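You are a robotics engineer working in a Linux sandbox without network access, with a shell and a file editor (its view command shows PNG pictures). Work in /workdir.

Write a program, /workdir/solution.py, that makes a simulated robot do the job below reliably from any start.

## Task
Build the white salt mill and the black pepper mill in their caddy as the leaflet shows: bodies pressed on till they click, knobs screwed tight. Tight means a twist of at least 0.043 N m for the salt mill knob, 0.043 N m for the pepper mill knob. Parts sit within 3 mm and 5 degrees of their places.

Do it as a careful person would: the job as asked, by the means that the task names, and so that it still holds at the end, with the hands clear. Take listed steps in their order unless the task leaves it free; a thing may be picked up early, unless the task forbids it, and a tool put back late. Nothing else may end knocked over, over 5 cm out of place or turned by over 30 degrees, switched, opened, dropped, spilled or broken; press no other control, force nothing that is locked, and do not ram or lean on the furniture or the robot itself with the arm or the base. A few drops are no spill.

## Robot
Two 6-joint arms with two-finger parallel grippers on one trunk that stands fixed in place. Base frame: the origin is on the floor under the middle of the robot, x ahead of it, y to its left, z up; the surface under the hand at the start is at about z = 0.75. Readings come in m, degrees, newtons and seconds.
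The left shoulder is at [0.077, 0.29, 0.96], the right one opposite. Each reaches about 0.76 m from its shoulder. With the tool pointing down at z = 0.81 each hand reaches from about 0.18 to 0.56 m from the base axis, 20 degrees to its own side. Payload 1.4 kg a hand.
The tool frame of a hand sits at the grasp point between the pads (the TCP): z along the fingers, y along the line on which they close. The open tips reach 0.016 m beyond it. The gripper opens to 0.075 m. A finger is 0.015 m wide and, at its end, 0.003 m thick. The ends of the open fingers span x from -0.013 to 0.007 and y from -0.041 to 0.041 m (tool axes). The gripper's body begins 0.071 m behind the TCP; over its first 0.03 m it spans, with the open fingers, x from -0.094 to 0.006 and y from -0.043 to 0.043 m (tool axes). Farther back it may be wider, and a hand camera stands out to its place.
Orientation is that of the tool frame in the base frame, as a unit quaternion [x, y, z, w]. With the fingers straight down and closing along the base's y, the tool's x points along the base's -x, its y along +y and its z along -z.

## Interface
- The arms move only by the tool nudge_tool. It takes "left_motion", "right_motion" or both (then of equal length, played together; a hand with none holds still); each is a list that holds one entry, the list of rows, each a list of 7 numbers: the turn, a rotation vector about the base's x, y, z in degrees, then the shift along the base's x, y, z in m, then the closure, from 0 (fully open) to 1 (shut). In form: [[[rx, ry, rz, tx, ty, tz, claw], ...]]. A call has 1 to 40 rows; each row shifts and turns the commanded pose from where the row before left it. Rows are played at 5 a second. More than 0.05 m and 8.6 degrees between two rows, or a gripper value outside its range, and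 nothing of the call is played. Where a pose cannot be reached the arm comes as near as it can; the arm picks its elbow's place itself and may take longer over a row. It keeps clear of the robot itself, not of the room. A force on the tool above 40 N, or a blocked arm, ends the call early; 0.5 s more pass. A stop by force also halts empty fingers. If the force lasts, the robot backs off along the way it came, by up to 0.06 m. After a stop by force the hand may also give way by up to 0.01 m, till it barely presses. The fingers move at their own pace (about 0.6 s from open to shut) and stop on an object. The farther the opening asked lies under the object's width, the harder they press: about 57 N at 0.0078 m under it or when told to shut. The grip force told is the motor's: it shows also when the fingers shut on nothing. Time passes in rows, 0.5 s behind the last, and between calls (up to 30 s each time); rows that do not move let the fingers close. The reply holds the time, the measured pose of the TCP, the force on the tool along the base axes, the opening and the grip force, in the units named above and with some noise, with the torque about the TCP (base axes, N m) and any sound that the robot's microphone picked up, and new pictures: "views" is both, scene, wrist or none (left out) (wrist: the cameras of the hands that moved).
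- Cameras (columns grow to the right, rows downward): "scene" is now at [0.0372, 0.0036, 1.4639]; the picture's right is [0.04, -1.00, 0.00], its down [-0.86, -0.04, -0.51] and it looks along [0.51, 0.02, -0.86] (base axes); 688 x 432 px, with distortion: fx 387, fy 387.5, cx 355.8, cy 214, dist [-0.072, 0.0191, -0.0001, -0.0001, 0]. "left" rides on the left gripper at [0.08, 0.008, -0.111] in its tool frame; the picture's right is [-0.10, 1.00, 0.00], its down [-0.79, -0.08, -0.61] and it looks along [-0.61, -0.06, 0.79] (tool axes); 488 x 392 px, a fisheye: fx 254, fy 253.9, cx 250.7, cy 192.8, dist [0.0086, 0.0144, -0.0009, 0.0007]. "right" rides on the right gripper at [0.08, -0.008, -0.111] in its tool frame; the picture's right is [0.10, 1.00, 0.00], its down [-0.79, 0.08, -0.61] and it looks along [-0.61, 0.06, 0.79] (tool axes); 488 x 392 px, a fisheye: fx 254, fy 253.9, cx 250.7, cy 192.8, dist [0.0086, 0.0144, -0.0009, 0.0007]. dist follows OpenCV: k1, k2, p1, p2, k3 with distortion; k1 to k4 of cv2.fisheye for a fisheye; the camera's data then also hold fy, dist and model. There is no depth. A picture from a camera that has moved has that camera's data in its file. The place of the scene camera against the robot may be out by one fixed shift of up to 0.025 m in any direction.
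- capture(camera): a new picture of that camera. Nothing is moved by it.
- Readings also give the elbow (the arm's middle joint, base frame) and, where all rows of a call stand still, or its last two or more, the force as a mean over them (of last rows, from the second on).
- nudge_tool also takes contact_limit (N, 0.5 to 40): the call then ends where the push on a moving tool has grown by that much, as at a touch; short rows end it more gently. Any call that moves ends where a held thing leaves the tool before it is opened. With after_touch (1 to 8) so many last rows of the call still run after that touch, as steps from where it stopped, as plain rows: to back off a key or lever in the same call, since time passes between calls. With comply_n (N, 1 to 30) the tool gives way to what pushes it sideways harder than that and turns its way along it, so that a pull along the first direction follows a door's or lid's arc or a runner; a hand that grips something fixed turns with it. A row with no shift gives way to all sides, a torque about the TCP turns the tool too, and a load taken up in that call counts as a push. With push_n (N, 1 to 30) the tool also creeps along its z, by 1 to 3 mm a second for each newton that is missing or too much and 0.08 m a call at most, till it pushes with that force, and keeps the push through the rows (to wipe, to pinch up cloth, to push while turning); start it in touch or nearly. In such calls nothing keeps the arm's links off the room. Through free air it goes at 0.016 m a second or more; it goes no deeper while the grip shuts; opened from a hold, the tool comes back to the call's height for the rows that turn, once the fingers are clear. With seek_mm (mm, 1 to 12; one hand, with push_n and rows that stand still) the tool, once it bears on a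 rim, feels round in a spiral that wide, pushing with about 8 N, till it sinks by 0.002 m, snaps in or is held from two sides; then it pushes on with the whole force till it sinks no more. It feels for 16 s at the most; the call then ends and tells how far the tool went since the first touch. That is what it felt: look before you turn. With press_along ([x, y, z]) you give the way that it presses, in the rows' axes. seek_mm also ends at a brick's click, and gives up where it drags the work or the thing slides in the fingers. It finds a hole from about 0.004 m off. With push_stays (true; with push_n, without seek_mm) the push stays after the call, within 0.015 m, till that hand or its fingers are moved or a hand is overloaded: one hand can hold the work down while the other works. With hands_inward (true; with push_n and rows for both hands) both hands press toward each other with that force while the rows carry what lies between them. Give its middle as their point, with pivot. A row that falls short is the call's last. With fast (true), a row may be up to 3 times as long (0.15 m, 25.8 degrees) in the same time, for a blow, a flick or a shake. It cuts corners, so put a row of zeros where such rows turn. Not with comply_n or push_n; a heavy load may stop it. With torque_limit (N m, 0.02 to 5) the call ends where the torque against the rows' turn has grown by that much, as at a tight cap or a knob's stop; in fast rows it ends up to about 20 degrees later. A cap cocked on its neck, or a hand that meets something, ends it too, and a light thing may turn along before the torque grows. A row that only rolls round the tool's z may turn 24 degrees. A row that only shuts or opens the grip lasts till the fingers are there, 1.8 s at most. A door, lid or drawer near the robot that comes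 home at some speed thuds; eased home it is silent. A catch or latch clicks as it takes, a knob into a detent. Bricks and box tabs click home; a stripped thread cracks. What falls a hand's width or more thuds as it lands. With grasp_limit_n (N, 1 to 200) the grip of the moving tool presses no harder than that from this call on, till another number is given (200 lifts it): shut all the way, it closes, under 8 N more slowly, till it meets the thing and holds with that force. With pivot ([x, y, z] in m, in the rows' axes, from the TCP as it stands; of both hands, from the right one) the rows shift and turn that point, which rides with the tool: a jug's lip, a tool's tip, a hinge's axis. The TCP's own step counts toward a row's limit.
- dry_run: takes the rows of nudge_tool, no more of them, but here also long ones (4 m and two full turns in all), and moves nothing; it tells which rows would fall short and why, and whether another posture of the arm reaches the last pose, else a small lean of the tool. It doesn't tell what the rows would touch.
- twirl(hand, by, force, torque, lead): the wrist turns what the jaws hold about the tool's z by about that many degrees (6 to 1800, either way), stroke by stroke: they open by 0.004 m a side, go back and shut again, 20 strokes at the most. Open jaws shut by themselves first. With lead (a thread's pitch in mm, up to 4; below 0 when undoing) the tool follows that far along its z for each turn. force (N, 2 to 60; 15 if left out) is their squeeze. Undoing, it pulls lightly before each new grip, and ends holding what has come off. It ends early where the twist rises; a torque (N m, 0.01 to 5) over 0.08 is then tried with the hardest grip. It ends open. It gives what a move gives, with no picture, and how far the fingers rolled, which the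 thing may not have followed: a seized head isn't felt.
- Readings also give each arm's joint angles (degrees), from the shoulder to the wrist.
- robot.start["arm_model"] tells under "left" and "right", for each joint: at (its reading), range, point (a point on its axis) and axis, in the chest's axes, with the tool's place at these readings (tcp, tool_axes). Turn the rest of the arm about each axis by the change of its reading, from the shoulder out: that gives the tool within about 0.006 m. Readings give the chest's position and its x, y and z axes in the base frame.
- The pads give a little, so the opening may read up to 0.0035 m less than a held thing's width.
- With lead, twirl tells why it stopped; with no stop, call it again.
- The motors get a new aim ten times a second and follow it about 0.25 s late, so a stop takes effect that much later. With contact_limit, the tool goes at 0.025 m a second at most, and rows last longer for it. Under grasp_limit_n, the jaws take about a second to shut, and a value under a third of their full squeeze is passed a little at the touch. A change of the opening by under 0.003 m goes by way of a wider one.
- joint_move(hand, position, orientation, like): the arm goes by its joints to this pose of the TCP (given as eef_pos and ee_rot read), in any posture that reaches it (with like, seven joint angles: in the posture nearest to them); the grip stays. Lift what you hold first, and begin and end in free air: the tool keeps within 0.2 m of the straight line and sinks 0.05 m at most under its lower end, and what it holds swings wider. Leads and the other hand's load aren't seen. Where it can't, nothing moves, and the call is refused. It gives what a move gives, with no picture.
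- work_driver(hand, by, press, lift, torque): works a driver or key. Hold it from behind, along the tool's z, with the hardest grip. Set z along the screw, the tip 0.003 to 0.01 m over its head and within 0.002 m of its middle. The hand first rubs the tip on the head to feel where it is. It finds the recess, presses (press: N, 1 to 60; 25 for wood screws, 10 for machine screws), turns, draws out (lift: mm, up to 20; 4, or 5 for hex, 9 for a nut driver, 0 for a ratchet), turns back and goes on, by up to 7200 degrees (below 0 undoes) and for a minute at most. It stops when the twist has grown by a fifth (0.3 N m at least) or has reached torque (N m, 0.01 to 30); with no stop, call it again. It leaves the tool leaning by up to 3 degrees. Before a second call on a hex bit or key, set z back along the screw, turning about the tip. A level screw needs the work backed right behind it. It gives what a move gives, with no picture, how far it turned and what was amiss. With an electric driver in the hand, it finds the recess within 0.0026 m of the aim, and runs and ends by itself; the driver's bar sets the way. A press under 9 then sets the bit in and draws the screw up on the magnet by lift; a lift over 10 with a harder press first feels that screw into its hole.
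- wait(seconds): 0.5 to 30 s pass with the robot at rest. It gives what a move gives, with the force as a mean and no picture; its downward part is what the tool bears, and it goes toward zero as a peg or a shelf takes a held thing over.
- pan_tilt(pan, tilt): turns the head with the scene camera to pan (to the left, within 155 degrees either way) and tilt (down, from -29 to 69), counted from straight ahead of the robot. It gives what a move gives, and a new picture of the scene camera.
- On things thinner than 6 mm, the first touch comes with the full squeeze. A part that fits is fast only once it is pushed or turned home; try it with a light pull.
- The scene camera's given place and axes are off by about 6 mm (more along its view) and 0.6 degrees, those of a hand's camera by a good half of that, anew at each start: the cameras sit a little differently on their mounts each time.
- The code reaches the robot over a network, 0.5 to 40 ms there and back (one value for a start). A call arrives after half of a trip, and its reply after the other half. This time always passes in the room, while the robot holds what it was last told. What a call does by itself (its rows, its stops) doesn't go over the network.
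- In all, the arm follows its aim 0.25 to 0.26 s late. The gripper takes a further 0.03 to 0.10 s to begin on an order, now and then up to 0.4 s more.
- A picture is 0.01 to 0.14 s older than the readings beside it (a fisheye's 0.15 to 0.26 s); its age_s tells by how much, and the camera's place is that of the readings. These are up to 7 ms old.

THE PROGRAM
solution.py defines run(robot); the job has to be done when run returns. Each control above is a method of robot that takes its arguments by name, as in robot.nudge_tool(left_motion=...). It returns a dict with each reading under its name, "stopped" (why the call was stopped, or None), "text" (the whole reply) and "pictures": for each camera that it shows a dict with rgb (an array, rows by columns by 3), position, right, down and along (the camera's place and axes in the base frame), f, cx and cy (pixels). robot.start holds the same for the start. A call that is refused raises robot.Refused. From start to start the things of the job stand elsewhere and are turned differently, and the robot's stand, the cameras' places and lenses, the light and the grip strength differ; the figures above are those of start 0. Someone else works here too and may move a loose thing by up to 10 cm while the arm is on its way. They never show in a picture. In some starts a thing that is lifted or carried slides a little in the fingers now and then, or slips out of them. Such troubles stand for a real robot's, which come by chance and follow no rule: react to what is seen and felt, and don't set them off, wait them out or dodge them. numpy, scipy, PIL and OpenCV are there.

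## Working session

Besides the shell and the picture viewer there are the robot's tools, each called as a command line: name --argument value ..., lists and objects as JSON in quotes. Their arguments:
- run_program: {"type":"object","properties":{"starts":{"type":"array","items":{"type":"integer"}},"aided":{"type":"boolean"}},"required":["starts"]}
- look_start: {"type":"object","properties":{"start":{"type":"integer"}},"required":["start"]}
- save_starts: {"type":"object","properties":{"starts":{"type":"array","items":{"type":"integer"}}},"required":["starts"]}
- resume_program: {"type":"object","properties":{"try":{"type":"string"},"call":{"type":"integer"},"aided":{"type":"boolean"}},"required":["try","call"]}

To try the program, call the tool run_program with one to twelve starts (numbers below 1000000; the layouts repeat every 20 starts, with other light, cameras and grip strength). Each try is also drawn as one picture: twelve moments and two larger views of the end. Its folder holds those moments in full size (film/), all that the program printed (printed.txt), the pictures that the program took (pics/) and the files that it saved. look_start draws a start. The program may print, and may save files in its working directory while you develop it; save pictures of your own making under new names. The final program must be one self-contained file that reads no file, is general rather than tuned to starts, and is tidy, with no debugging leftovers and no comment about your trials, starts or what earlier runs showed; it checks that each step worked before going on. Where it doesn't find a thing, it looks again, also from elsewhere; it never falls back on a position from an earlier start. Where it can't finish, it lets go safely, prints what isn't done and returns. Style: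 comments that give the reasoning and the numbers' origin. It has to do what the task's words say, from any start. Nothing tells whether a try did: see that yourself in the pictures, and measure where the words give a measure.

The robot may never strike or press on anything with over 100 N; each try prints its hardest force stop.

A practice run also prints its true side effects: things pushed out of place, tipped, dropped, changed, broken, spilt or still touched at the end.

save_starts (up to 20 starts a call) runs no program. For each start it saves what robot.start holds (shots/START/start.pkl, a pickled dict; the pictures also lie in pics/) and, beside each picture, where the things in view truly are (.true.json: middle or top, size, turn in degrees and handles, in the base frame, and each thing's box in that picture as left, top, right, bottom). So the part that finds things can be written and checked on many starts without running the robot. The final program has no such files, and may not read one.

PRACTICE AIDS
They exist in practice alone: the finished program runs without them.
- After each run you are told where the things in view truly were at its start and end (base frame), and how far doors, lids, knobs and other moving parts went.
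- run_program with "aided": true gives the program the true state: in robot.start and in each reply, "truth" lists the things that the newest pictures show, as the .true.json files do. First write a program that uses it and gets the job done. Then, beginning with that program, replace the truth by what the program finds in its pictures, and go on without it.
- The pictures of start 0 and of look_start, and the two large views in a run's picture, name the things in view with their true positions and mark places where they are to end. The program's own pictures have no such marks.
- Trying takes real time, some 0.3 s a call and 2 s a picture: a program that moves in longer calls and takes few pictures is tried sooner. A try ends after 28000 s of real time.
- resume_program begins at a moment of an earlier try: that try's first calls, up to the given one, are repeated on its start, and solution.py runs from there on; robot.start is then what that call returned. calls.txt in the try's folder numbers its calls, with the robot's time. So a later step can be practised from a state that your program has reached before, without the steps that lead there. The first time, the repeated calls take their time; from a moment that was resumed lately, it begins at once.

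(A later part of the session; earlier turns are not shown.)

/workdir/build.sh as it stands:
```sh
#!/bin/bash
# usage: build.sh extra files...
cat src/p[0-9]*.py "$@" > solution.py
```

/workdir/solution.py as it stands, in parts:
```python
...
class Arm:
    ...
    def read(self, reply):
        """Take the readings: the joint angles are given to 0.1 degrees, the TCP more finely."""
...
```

```bash
cd /workdir; for s in 190 170; do echo ===== $s; sed -n '/fit(salt foot)/,$p' runs/041_start$s/log.txt | cut -c1-170 | grep -v "^rest\|audit \[\]\|^nod\|^carry\|^seek"; done
```

```text
===== 190
fit(salt foot) [12 t40]
fetch(salt foot) [12 t40]
take(right salt foot) [12 t40]
surround right salt foot lean 45 yaw 23 [12]
   MOVED salt foot 12 13 [656.   0. 759.] [585.  10. 760.] tilt 0 0
 look 13 r [ 2.  -1.6  2.8] [ 0.1 -0.4 -0.2] lag0.3 w74.8 cpu0.3 sfo:10 | salt foot err [ 70.2 -13.2  -0.5] tilt 0/0.0
  found salt foot [594.7   5.2 750. ]
  audit ['salt foot'] missing []
SETBACK 13 Trying to fit the salt foot: something near the salt foot has been moved.
withdraw() [13 t45]
let_go(right) [13 t45]
 look 16 r [-2.3 -1.3  0.7] [-0.1  0.3 -0. ] lag1.5 w74.8 cpu0.1  
overview() [17 t55]
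  found salt foot [583.7   6.9 750. ]
  audit ['caddy', 'holder', 'pepper foot', 'salt ring', 'pepper ring', 'salt spring', 'pepper spring', 'salt body', 'pepper body', 'salt head', 'pepper head', 'salt knob'
fit(salt foot) [18 t56]
fetch(salt foot) [18 t56]
deep
take(right salt foot) [18 t56]
surround right salt foot lean 40 yaw 75 [18]
 look 19 r [ 0.5 -0.8 -0.3] [ 0.1 -0.  -0. ] lag0.5 w74.8 cpu0.1 sfo:82 | salt foot err [-0.9 -2.8 -0.5] tilt 0/0.0
 look 20 r [0.2 0.  0.5] [ 0.1 -0.  -0. ] lag0.0 w74.8 cpu0.1 sfo:68 | salt foot err [-1.1 -2.8 -0.5] tilt 0/0.0
  steer 4 [-0.6  1.1 -0.5] [1.  0.1 0.6]
 look 26 r [ 0.9 -1.6 -1.3] [ 0.   0.1 -0.2] lag0.1 w50.8 cpu0.2 sfo:82 | salt foot err [-1.1 -3.3 -0.7] tilt 0/1.2 inhand [-1.5 -0.1  9.5]
 look 27 r [-2.3 -0.6 -0.9] [ 0.1 -0.   0.2] lag-0.1 w50.8 cpu0.2 sfo:80 | salt foot err [-3.  -1.  -0.4] tilt 1/0.2 inhand [-1.1 -0.9  9.6]
tips 1.6
SETBACK 27 Trying to fit the salt foot: forced.
withdraw() [27 t76]
 look 28 r [-0.9 -0.5 -1.3] [-0.1  0.2  0. ] lag0.4 w50.8 cpu0.2 sfo:72 | salt foot err [-3.7 -1.6  0.6] tilt 0/1.0 inhand [-1.1 -0.8 10.8]
overview() [29 t83]
  audit ['caddy', 'holder', 'pepper foot', 'salt ring', 'pepper ring', 'salt spring', 'pepper spring', 'salt body', 'pepper body', 'salt head', 'pepper head', 'salt knob'
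fit(salt foot) [30 t84]
put_down(right) [30 t84]
 look 31 r [1.3 1.2 1.8] [ 0.  -0.3  0.1] lag0.5 w50.8 cpu0.2 sfo:68 | salt foot err [-2.1 -0.1  1.3] tilt 89/89.7 inhand [ 1.7 -1.   9.8]
 look 32 r [0.7 0.1 0.1] [ 0. -0. -0.] lag0.3 w50.8 cpu0.3 sfo:60 | salt foot err [-2.1  0.3  1.4] tilt 89/89.8 inhand [ 1.8 -0.7 10. ]
 look 33 r [-0.1 -0.2  0.2] [-0.1 -0.   0. ] lag0.5 w50.8 cpu0.3 sfo:59 | salt foot err [-2.   0.   1.1] tilt 89/90.2 inhand [ 1.8 -0.9  9.6]
let_go(right) [33 t96]
   MOVED salt foot 33 34 [373.  71. 780.] [374.  75. 776.] tilt 89 90
 look 35 r [-2.  -1.7 -0.2] [ 0.2 -0.   0. ] lag0.4 w70.3 cpu0.2 sfo:66 | salt foot err [-2.7 -3.4  0.4] tilt 90/88.8
hunt salt foot 35
 look 36 r [-0.3  0.   0.3] [-0.1  0.   0.1] lag0.2 w70.3 cpu0.2 sfo:72 | salt foot err [-2.7 -3.4  0.7] tilt 90/88.8
 look 37 r [0.5 0.1 0.4] [-0.  -0.2  0. ] lag0.7 w70.3 cpu0.2 sfo:88 | salt foot err [-2.7 -3.4  0.7] tilt 90/88.7
 look 38 r [-0.1 -0.1 -0.4] [ 0.   0.1 -0. ] lag0.2 w70.3 cpu0.2 sfo:70 | salt foot err [-2.7 -3.4  0.7] tilt 90/88.7
 look 39 r [0.5 0.1 0.5] [-0.1 -0.1 -0. ] lag0.2 w70.3 cpu0.1  | salt foot err [-2.7 -3.4  0.7] tilt 90/88.7
 look 40 r [-0.3 -1.2 -0.2] [ 0.1  0.1 -0. ] lag0.9 w70.3 cpu0.2 sfo:82 | salt foot err [-2.7 -3.3  0.6] tilt 90/88.7
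 look 41 r [0.2 0.3 0.3] [ 0.1 -0.1  0.1] lag0.1 w70.3 cpu0.2 sfo:84 | salt foot err [-2.7 -3.3  0.7] tilt 90/88.6
 look 42 r [ 0.1  0.7 -0.4] [0.1 0.  0.1] lag0.7 w70.3 cpu0.2  | salt foot err [-2.7 -3.3  0.7] tilt 90/88.6
 look 43 r [-0.   0.3 -0.3] [-0.  0.  0.] lag0.4 w70.3 cpu0.2  | salt foot err [-2.7 -3.3  0.6] tilt 90/88.6
 look 44 r [ 0.3  0.2 -0. ] [ 0.1 -0.1 -0. ] lag0.2 w70.3 cpu0.1  | salt foot err [-2.7 -3.3  0.6] tilt 90/88.6
 look 46 l [-0.2  0.  -0. ] [-0.   0.1 -0. ] lag0.5 w74.9 cpu0.2 sfo:69 | salt foot err [-2.7 -3.3  0.6] tilt 90/88.7
 look 47 l [ 0.4 -0.2 -0.1] [ 0.1 -0.2 -0. ] lag0.2 w74.9 cpu0.2 sfo:74 | salt foot err [-2.7 -3.4  0.6] tilt 90/88.6
 look 48 l [ 0.1  0.3 -0.1] [ 0.1  0.  -0. ] lag0.3 w74.9 cpu0.2 sfo:71 | salt foot err [-2.7 -3.4  0.6] tilt 90/88.7
 look 49 l [-0.2 -0.5 -0.3] [-0.1  0.1 -0. ] lag0.3 w74.9 cpu0.1 sfo:67 | salt foot err [-2.7 -3.3  0.6] tilt 90/88.8
 look 50 l [-0.4  1.   0.3] [0.1 0.1 0.2] lag0.3 w74.9 cpu0.1 sfo:79 | salt foot err [-2.7 -3.4  0.5] tilt 90/88.8
 look 51 l [ 0.5 -0.7 -0.2] [-0.2  0.   0. ] lag0.4 w74.9 cpu0.1 sfo:69 | salt foot err [-2.6 -3.4  0.5] tilt 90/88.8
 look 52 l [ 0.2 -0.9  0.2] [-0.  -0.1 -0.1] lag0.4 w74.9 cpu0.1  | salt foot err [-2.7 -3.4  0.5] tilt 90/88.8
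 look 53 l [-0.1 -0.1 -0.1] [-0.  0.  0.] lag0.7 w74.9 cpu0.1 sbo:34 | salt foot err [-2.7 -3.4  0.5] tilt 90/88.8
  audit ['salt body'] missing []
 look 54 l [ 0.1 -0.  -0.1] [0.  0.  0.1] lag0.2 w74.9 cpu0.1 sfo:67 | salt foot err [-2.7 -3.4  0.5] tilt 90/88.8
 look 56 r [ 1.9  3.2 -1.2] [-0.1  0.1  0.1] lag0.5 w74.4 cpu0.2 sfo:81 | salt foot err [-5.6 -8.2  6.1] tilt 90/90.1
 look 58 l [ 0.5 -0.5 -1.6] [-0.2  0.1 -0.1] lag0.5 w74.9 cpu0.2 sfo:30 | salt foot err [-5.6 -8.2  5.9] tilt 90/90.1
 look 59 l [-1.  -0.7 -1.2] [ 0.1  0.2 -0.1] lag0.3 w74.9 cpu0.2 sfo:47 | salt foot err [-5.6 -8.2  5.9] tilt 90/90.0
 hunted True [382.2  71.2 776. ] [-86.6  49.9   0.4] | salt foot err [0.  0.9 0. ] tilt 90/89.8
take(left salt foot) [59 t196]
surround left salt foot lean -40 yaw -118 [59]
 look 60 l [-0.5  0.2  0.2] [-0.1 -0.1  0. ] lag0.7 w74.9 cpu0.3 sfo:81 | salt foot err [ 0.1  0.6 -0.1] tilt 90/90.4
 look 61 l [-0.1 -0.5  0.1] [-0.1 -0.  -0.1] lag0.3 w74.9 cpu0.2 sfo:67 | salt foot err [ 0.2  0.6 -0.1] tilt 90/90.5
  steer 4 [-0.9  0.2  0.3] [0.2 0.3 0.1]
 look 67 l [-1.9  1.5 -2.2] [ 0.3  0.4 -0.1] lag0.4 w50.7 cpu0.3 sfo:70 | salt foot err [ 0.2  0.6 -0.5] tilt 89/90.4 inhand [-6.3 -0.8 14.7]
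put_down(left) [67 t216]
 look 68 l [ 1.3 -1.2  0.4] [-0.3 -0.4 -0. ] lag0.1 w50.7 cpu0.1 sfo:79 | salt foot err [-0.9  2.  -0.3] tilt 1/0.6 inhand [-5.3 -2.3 14.4]
 look 69 l [ 1.1 -0.3 -0.1] [-0.1 -0.2  0.1] lag-0.0 w50.7 cpu0.1 sfo:80 | salt foot err [-0.7  1.7 -0.2] tilt 1/0.4 inhand [-5.3 -2.  14.3]
 look 70 l [ 0.2  0.1 -0.2] [-0. -0.  0.] lag0.7 w50.7 cpu0.1 sfo:80 | salt foot err [-0.7  1.6 -0.5] tilt 0/0.4 inhand [-5.  -1.9 13.9]
let_go(left) [70 t225]
 look 72 l [-0.4  0.  -0.7] [ 0.  -0.  -0.1] lag0.3 w70.7 cpu0.1 sfo:84 | salt foot err [-0.6  1.6 -1.5] tilt 0/0.0
fetch(salt foot) [72 t229]
take(left salt foot) [72 t229]
surround left salt foot lean 5 yaw -83 [72]
 look 73 l [-0.3  0.3 -0.6] [ 0.   0.1 -0.1] lag0.3 w74.0 cpu0.1 sfo:83 | salt foot err [-0.6  1.5 -1.5] tilt 0/0.0
 look 74 l [ 0.5 -0.2 -0.5] [-0.  -0.1 -0. ] lag0.2 w74.0 cpu0.1 sfo:81 | salt foot err [-0.6  1.6 -1.5] tilt 0/0.0
  steer 3 [ 0.1 -0.2  0.5] [-0.   0.2  0. ]
 look 79 l [-0.6 -0.  -0.3] [ 0.   0.1 -0.2] lag0.4 w50.5 cpu0.2 sfo:86 | salt foot err [-0.3  1.6 -0.5] tilt 0/0.2 inhand [-0.9  0.  13.9]
 look 80 l [ 0.7 -1.3  0.6] [-0.1 -0.2 -0. ] lag0.2 w50.5 cpu0.2 sfo:79 | salt foot err [-1.3  0.5 -0.8] tilt 0/0.4 inhand [-0.2 -0.9 13.3]
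tips 8.4
enter(left) [80 t250]
 look 81 l [ 0.  -0.3  0. ] [-0.  0.  0.] lag0.0 w50.5 cpu0.1 sfo:78 | salt foot err [-1.   0.6 -0.1] tilt 1/0.2 inhand [ 0.2 -0.9 13.9]
  steer 4 [-1.1  1.6 -3.1] [-0.1  0.1  1.6]
 look 86 l [-0.5 -0.8  0.8] [-0.1  0.  -0.2] lag0.1 w50.5 cpu0.1 sfo:78 | salt foot err [-1.1  0.8 -0.5] tilt 0/0.3 inhand [ 0.1 -1.1 13.6]
feel(left) [86 t257]
 look 87 l [-0.1  0.4 -1.3] [ 0.2  0.  -0. ] lag0.2 w50.5 cpu0.1 sfo:76 | salt foot err [-1.3  0.6  0. ] tilt 1/0.7 inhand [-0.  -0.9 14.1]
leave(left) [87 t261]
let_go(left) [87 t261]
 look 89 l [ 0.1 -0.5  0.2] [-0.  -0.1 -0.1] lag0.4 w62.6 cpu0.2 sfo:79 | salt foot err [-1.5  0.9  0. ] tilt 0/0.0
 done fit cpu 27
MARK fit 89 265.0
withdraw() [89 t265]
let_go(left) [89 t265]
 look 92 l [-0.3 -1.1  0.9] [-0.1 -0.2 -0.2] lag1.6 w75.2 cpu0.2 sfo:83 | salt foot err [-1.5  0.8  0. ] tilt 0/0.0
END 93 273.4
===== 170
fit(salt foot) [12 t41]
fetch(salt foot) [12 t41]
take(right salt foot) [12 t41]
surround right salt foot lean 45 yaw 23 [12]
 look 13 r [ 1.2 -0.6  2.4] [ 0.1 -0.3 -0.1] lag0.3 w75.1 cpu0.2 sfo:76 | salt foot err [-3.4  0.9  0.5] tilt 0/0.0
 look 14 r [1.  0.2 0.1] [-0.  0.  0.] lag0.9 w75.1 cpu0.1 sfo:59 | salt foot err [-3.5  1.   0.5] tilt 0/0.0
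  steer 4 [1.8 0.2 1.8] [ 0.5  0.1 -0.2]
 look 20 r [-1.   1.2 -1.4] [0.  0.1 0.1] lag0.1 w50.5 cpu0.1 sfo:79 | salt foot err [-4.   0.8 -0.6] tilt 0/1.4 inhand [ 3.3 -2.3 15. ]
 look 21 r [ 0.7  0.4 -2.9] [-0.1  0.1 -0.1] lag0.2 w50.5 cpu0.2 sfo:74 | salt foot err [-4.4  2.1  0.3] tilt 1/0.3 inhand [ 4.7 -4.3 14.8]
tips 8.6
SETBACK 21 Trying to fit the salt foot: forced.
withdraw() [21 t61]
 look 22 r [-2.1 -0.3 -1.9] [-0.2  0.4  0.2] lag0.7 w50.5 cpu0.2 sfo:69 | salt foot err [-5.4  2.4  1. ] tilt 0/1.0 inhand [ 4.8 -5.2 15.7]
overview() [23 t68]
  audit ['caddy', 'holder', 'pepper foot', 'salt ring', 'pepper ring', 'salt spring', 'pepper spring', 'salt body', 'pepper body', 'salt head', 'pepper head', 'salt knob'
fit(salt foot) [24 t69]
put_down(right) [24 t69]
 look 25 r [0.7 1.1 0.4] [0.3 0.3 0.1] lag0.4 w50.2 cpu0.2 sfo:70 | salt foot err [-4.6  4.2  1.3] tilt 88/89.0 inhand [ 9.6  1.3 18.1]
 look 26 r [0.3 0.5 0.3] [0.1 0.  0. ] lag0.4 w50.2 cpu0.3 sfo:63 | salt foot err [-4.6  3.7  1.9] tilt 89/89.7 inhand [ 8.9  0.9 18.4]
 look 27 r [-0.1  0.2  0.2] [-0.   0.   0.1] lag0.2 w50.2 cpu0.2 sfo:62 | salt foot err [-4.1  4.   1.5] tilt 89/90.0 inhand [ 8.9  1.4 17.9]
let_go(right) [27 t82]
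   MOVED salt foot 27 28 [375.  31. 776.] [372.  26. 776.] tilt 89 90
 look 29 r [2.7 4.8 0.4] [ 0.2 -0.1  0.1] lag0.3 w70.3 cpu0.2 sfo:72 | salt foot err [-1.8  8.1  2.4] tilt 90/90.1
hunt salt foot 29
  SWAP pepper head
 look 30 r [-0.7  0.4  1.3] [ 0.1 -0.   0. ] lag0.1 w70.3 cpu0.2 sfo:69 | salt foot err [-1.7  8.1  1.3] tilt 90/90.1
  SWAP pepper head
 look 31 r [ 0.7 -0.2  0. ] [ 0.1 -0.1 -0. ] lag0.3 w70.3 cpu0.3 sfo:74 | salt foot err [-1.5  7.4  1.2] tilt 90/90.2
 look 32 r [-0.  -0.3 -0.1] [ 0.  0. -0.] lag0.5 w70.3 cpu0.1 sfo:55 | salt foot err [-1.5  7.4  1.1] tilt 90/90.2
 look 33 r [0.1 0.3 0.5] [-0.  -0.1 -0.1] lag0.2 w70.3 cpu0.2 sfo:71 | salt foot err [-1.5  7.5  1.1] tilt 90/90.2
 look 35 l [-0.2  0.  -0. ] [-0.1  0.  -0.1] lag0.2 w74.8 cpu0.2 sfo:72 | salt foot err [-1.7  7.9  0.9] tilt 90/90.2
 look 36 l [ 0.5 -0.4  0.2] [-0.  -0.2  0. ] lag0.5 w74.8 cpu0.2 sfo:74 | salt foot err [-1.6  7.9  1. ] tilt 90/90.3
 look 37 l [-0.1  0.  -0.5] [-0.   0.1  0.2] lag0.3 w74.8 cpu0.2 sfo:76 | salt foot err [-1.6  7.9  0.9] tilt 90/90.3
 look 38 l [-0.4 -0.3 -0.1] [-0.1  0.1 -0.2] lag0.2 w74.8 cpu0.1 sfo:73 | salt foot err [-1.6  7.9  0.8] tilt 90/90.4
 look 40 r [ 0.9  0.7 -1.1] [-0.1  0.1 -0.1] lag0.3 w75.1 cpu0.2 sfo:71 | salt foot err [-3.3  4.9  3.3] tilt 90/90.0
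 look 42 l [ 0.9 -0.1 -1.9] [ 0.2  0.1 -0.1] lag0.2 w74.8 cpu0.2 sfo:28 | salt foot err [-3.3  4.9  3.3] tilt 90/90.0
 look 44 r [ 0.2  0.2 -0.5] [0.1 0.  0. ] lag0.9 w75.1 cpu0.1 sfo:15 | salt foot err [-3.3  4.9  3.3] tilt 90/90.0
 hunted True [380.   30.  776.1] [-87.   49.2  -0.4] | salt foot err [-0.3  8.7  0.1] tilt 90/90.2
take(left salt foot) [44 t150]
surround left salt foot lean -40 yaw -121 [44]
 look 46 l [-1.2  0.6  1.6] [-0.6 -0.2  0. ] lag0.4 w74.8 cpu0.3 sfo:84 | salt foot err [-0.2  8.9 -0. ] tilt 90/90.5
 look 47 l [-0.9 -1.7  0.7] [-0.2 -0.  -0.3] lag0.9 w74.8 cpu0.2 sfo:69 | salt foot err [-0.1  8.9 -0.1] tilt 90/90.5
  steer 1 [-0.4 -0.8  0.4] [-0.2 -0.2 -0.1]
 look 50 l [-1.8  2.8 -3.4] [0.6 0.4 0. ] lag0.2 w50.7 cpu0.3 sfo:73 | salt foot err [-0.9  8.8 -0.4] tilt 89/91.3 inhand [-8.7 -7.2 17.7]
put_down(left) [50 t172]
 look 51 l [ 1.5 -1.7  0.9] [-0.3 -0.3 -0.2] lag0.1 w50.7 cpu0.1 sfo:83 | salt foot err [-0.3  9.6  0.2] tilt 2/0.9 inhand [-11.3   1.5   8.2]
 look 52 l [ 0.3 -1.6 -0.3] [-0.3 -0.2 -0. ] lag0.4 w50.7 cpu0.1 sfo:84 | salt foot err [-0.2  9.1  0.1] tilt 1/0.3 inhand [-10.8   1.3   8.3]
 look 53 l [ 0.   0.1 -0. ] [-0.  -0.   0.1] lag0.9 w50.7 cpu0.1 sfo:85 | salt foot err [-0.3  9.3 -0.4] tilt 1/0.3 inhand [-10.6   1.3   7.7]
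let_go(left) [53 t182]
 look 55 l [ 0.3  0.4 -0.9] [ 0.1 -0.1  0.1] lag0.2 w70.7 cpu0.1 sfo:87 | salt foot err [-0.3  9.4 -1.5] tilt 0/0.0
fetch(salt foot) [55 t186]
deep
take(left salt foot) [55 t186]
surround left salt foot lean 20 yaw -38 [55]
 look 56 l [-1.3  0.9 -0.6] [0.1 0.1 0. ] lag0.5 w73.7 cpu0.1 sfo:82 | salt foot err [-0.1  9.3 -1.5] tilt 0/0.0
 look 57 l [-0.3 -0.  -0.2] [-0.1  0.  -0. ] lag0.2 w73.7 cpu0.1 sfo:83 | salt foot err [-0.1  9.2 -1.5] tilt 0/0.0
  steer 2 [ 0.3 -0.   0.1] [ 0.1  0.1 -0.7]
 look 61 l [-0.7  0.5 -0.3] [ 0.1  0.1 -0. ] lag0.5 w50.7 cpu0.2 sfo:80 | salt foot err [ 0.1  8.5 -0.6] tilt 0/0.1 inhand [-5.1 -6.8 10.3]
 look 62 l [ 0.2 -0.7  0.1] [-0.2  0.  -0.1] lag0.1 w50.7 cpu0.2 sfo:83 | salt foot err [-0.6  7.7 -0.2] tilt 1/0.4 inhand [-4.2 -6.5 10.3]
tips 2.4
SETBACK 62 Trying to fit the salt foot: the salt foot is gripped too low.
withdraw() [62 t202]
 look 63 l [ 0.1 -0.6  1.3] [-0.2 -0.1 -0.1] lag0.7 w50.7 cpu0.2 sfo:86 | salt foot err [-1.5  8.7  0.2] tilt 1/0.4 inhand [-5.3 -6.9 11.2]
overview() [64 t210]
  audit ['caddy', 'holder', 'pepper foot', 'salt ring', 'pepper ring', 'salt spring', 'pepper spring', 'salt body', 'pepper body', 'salt head', 'pepper head', 'salt knob'
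fit(salt foot) [65 t211]
put_down(left) [65 t211]
 look 66 l [-1.   1.2 -0.8] [0.2 0.2 0. ] lag-0.1 w50.7 cpu0.1 sfo:83 | salt foot err [-1.7  9.4 -0.5] tilt 0/0.4 inhand [-7.6 -5.5 11.3]
 look 67 l [ 0.2 -0.8  0.5] [-0.1 -0.  -0. ] lag0.1 w50.7 cpu0.1 sfo:88 | salt foot err [-0.2  8.9 -0.3] tilt 0/0.3 inhand [-6.2 -6.3 10.9]
 look 68 l [-0.2 -0.4  0.3] [-0.  -0.  -0.1] lag0.5 w50.7 cpu0.1 sfo:89 | salt foot err [-0.1  8.9 -0.7] tilt 0/0.2 inhand [-6.2 -6.4 10.5]
let_go(left) [68 t218]
 look 70 l [-0.6  0.1 -0.6] [ 0.   0.1 -0.1] lag0.3 w71.0 cpu0.1 sfo:86 | salt foot err [ 0.1  8.6 -1.5] tilt 0/0.0
hunt salt foot 70
 look 71 l [-0.2  0.3  0.1] [ 0.  0. -0.] lag0.2 w71.0 cpu0.2 sfo:89 | salt foot err [-0.   8.7 -1.5] tilt 0/0.0
 look 72 l [ 0.6 -0.2  0.5] [-0.  -0.2  0. ] lag0.6 w71.0 cpu0.2 sfo:91 | salt foot err [-0.1  8.7 -1.5] tilt 0/0.0
 look 73 l [-0.1  0.5 -0.2] [ 0.1  0.  -0. ] lag0.4 w71.0 cpu0.2 sfo:88 | salt foot err [-0.1  8.7 -1.5] tilt 0/0.0
 look 74 l [-0.1 -0.2  0.2] [-0.1 -0.  -0. ] lag0.1 w71.0 cpu0.1 sfo:89 | salt foot err [-0.1  8.7 -1.5] tilt 0/0.0
 look 75 l [-0.3  1.5 -0.2] [0.2 0.1 0.1] lag0.4 w71.0 cpu0.1 sfo:80 | salt foot err [-0.1  8.7 -1.5] tilt 0/0.0
 look 76 l [ 0.6 -0.7  0.1] [-0.2 -0.1  0. ] lag0.3 w71.0 cpu0.1 sfo:81 | salt foot err [-0.1  8.7 -1.5] tilt 0/0.0
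 look 77 l [-0.3 -0.2  0.5] [ 0.1 -0.  -0.1] lag0.6 w71.0 cpu0.1  | salt foot err [-0.1  8.7 -1.5] tilt 0/0.0
 look 78 l [-0.5  0.2  0.1] [0.  0.1 0. ] lag0.3 w71.0 cpu0.1  | salt foot err [-0.1  8.7 -1.5] tilt 0/0.0
 look 79 l [ 0.1 -0.1  0. ] [-0. -0. -0.] lag0.2 w71.0 cpu0.0  | salt foot err [-0.1  8.7 -1.5] tilt 0/0.0
 look 81 r [-0.4 -0.1  0.3] [-0.  0.  0.] lag0.4 w75.1 cpu0.2 sfo:68 | salt foot err [-0.1  8.7 -1.5] tilt 0/0.0
 look 82 r [0.4 0.2 0.3] [-0.  -0.2  0.1] lag0.1 w75.1 cpu0.2 sfo:79 | salt foot err [-0.1  8.8 -1.5] tilt 0/0.0
 look 83 r [ 0.1 -0.3 -0.4] [-0.1  0.  -0. ] lag0.3 w75.1 cpu0.2 sfo:70 | salt foot err [-0.1  8.8 -1.5] tilt 0/0.0
 look 84 r [-0.1  0.1  0.3] [-0. -0. -0.] lag0.2 w75.1 cpu0.1 sfo:64 | salt foot err [-0.1  8.8 -1.5] tilt 0/0.0
 look 85 r [-0.1 -1.5 -0.4] [0. 0. 0.] lag0.2 w75.1 cpu0.2 sfo:67 | salt foot err [-0.1  8.8 -1.5] tilt 0/0.0
 look 86 r [0.5 0.4 0.5] [ 0.2 -0.1  0.1] lag0.3 w75.1 cpu0.2 sfo:76 | salt foot err [-0.1  8.8 -1.5] tilt 0/0.0
 look 87 r [-0.2  0.  -0.5] [-0.   0.1  0. ] lag0.3 w75.1 cpu0.1  | salt foot err [-0.1  8.8 -1.5] tilt 0/0.0
 look 88 r [-0.6 -0.1 -0.5] [-0.1  0.2 -0. ] lag0.0 w75.1 cpu0.2  | salt foot err [-0.1  8.8 -1.5] tilt 0/0.0
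 look 89 r [0.1 0.5 0.2] [ 0.2 -0.1 -0.1] lag0.1 w75.1 cpu0.1  | salt foot err [-0.1  8.8 -1.5] tilt 0/0.0
 look 91 l [-0.1  0.2 -0.2] [-0.1  0.1  0. ] lag0.7 w75.0 cpu0.2 sfo:86 | salt foot err [-0.3  8.8 -0.6] tilt 0/0.0
 look 93 r [-0.3 -1.1 -1. ] [-0.2  0.1 -0. ] lag0.1 w75.1 cpu0.2 sfo:83 | salt foot err [-0.4  8.9 -0.6] tilt 0/0.0
 look 95 l [-0.1  0.1 -0.6] [ 0.2  0.  -0. ] lag0.3 w75.0 cpu0.1 sfo:85 | salt foot err [-0.5  9.  -0.6] tilt 0/0.0
 hunted True [335.5  34.1 750. ] [  0.   0. 100.] | salt foot err [-0.5  9.1 -0.5] tilt 0/0.0
fetch(salt foot) [95 t318]
take(right salt foot) [95 t318]
surround right salt foot lean 5 yaw 112 [95]
 look 97 r [ 0.3 -0.  -0.1] [ 0.1  0.1 -0. ] lag0.5 w75.1 cpu0.2 sfo:81 | salt foot err [-0.5  9.2 -0.7] tilt 0/0.0
 look 98 r [-0.2  0.4 -0.3] [0.1 0.  0.2] lag-0.0 w75.1 cpu0.1 sfo:80 | salt foot err [-0.4  9.  -0.7] tilt 0/0.0
  steer 4 [-0.  -1.1 -1.7] [-0.4  0.1  0.1]
 look 104 r [-0.3  0.6 -0.4] [0.1 0.1 0.1] lag0.5 w50.6 cpu0.2 sfo:82 | salt foot err [-1.3  9.2 -0.2] tilt 0/0.4 inhand [ 8.8  2.4 10.6]
 look 105 r [-0.2  0.2  0. ] [0.  0.  0.1] lag0.2 w50.6 cpu0.1 sfo:79 | salt foot err [-1.5  8.5  0.4] tilt 1/0.4 inhand [ 0.5 -8.5 11.8]
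tips 5.8
enter(right) [105 t347]
 look 106 r [ 0.3 -1.1 -0.4] [-0.1  0.  -0.1] lag-0.1 w50.6 cpu0.1 sfo:80 | salt foot err [-1.1  8.7 -0. ] tilt 0/0.1 inhand [ 0.9 -8.7 11.3]
  steer 4 [-0.6 -0.4 -1.1] [-0.1 -0.2 -3.3]
 look 111 r [ 0.2  0.  -0. ] [ 0.1  0.  -0.1] lag0.1 w50.6 cpu0.1 sfo:76 | salt foot err [-1.5  8.7 -0.3] tilt 0/0.8 inhand [ 0.1 -8.8 11.1]
leave(right) [111 t355]
let_go(right) [111 t355]
 look 113 r [-0.3  0.1 -0.3] [-0.1  0.   0.1] lag0.4 w62.6 cpu0.2 sfo:79 | salt foot err [-1.  9. -0.] tilt 0/0.0
 done fit cpu 20
MARK fit 113 358.8
withdraw() [113 t359]
let_go(right) [113 t359]
 look 115 r [ 0.1 -0.1  0.3] [-0.  -0.1 -0. ] lag0.1 w75.1 cpu0.2 sfo:78 | salt foot err [-1.1  9.  -0. ] tilt 0/0.0
END 116 367.3
```

```bash
cd /workdir && ./build.sh && awk 'length>120' solution.py | wc -l && python3 -c "import ast;ast.parse(open('solution.py').read())" && grep -n "open(\|pickle\|truth\|say(\|class Lab\|class Exp" solution.py; mkdir -p tmp/v36 && cp src/p*.py solution.py tmp/v36/ && md5sum solution.py tmp/v35/solution.py && diff tmp/v35/solution.py solution.py; ls runs | tail -4
```

```text
0
472f502e22f7b4a61c61391d66ce4445  solution.py
09348a335822e33e61ed40634ab78966  tmp/v35/solution.py
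1507c1507,1509
<             costs[k] = np.where((gap > 0.0015 + 0.002 * reserve) & (X[0, ..., 2].min(axis=-1) > TABLE), cost, np.inf)
---
>             # The fingers are drawn a little large, and a part that is held too low may drop the last bit.
>             aloft = X[0, ..., 2].min(axis=-1) > TABLE - 0.004 * (arm.held is not None)
>             costs[k] = np.where((gap > 0.0015 + 0.002 * reserve) & aloft, cost, np.inf)
1781c1783
<         # On its side it may roll.
---
>         # On its side it may roll, and counts as fallen.
1782a1785
>         thing.fallen |= not thing.upright()
1985a1989,1990
>         # A part that has foiled three tries may have been knocked over in one of them.
>         thing.fallen |= self.whim > 1 and thing.parent is None
1987c1992
<         if self.whim >= 1 and thing.parent is None and not thing.handled:
---
>         if self.whim >= 1 and thing.parent is None and not (thing.handled or thing.fallen):
2080a2086,2088
>         # It must sink by 2.2 mm before the fingertips, 1.4 mm longer than they look, meet the caddy.
>         if (placed(FINGER, *arm.pose()) - arm.held.pose()[0])[:, 2].min() < 0.004:
>             raise Setback(f"the {mill} foot is gripped too low")
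040_start173
040_start190
041_start170
041_start190
```

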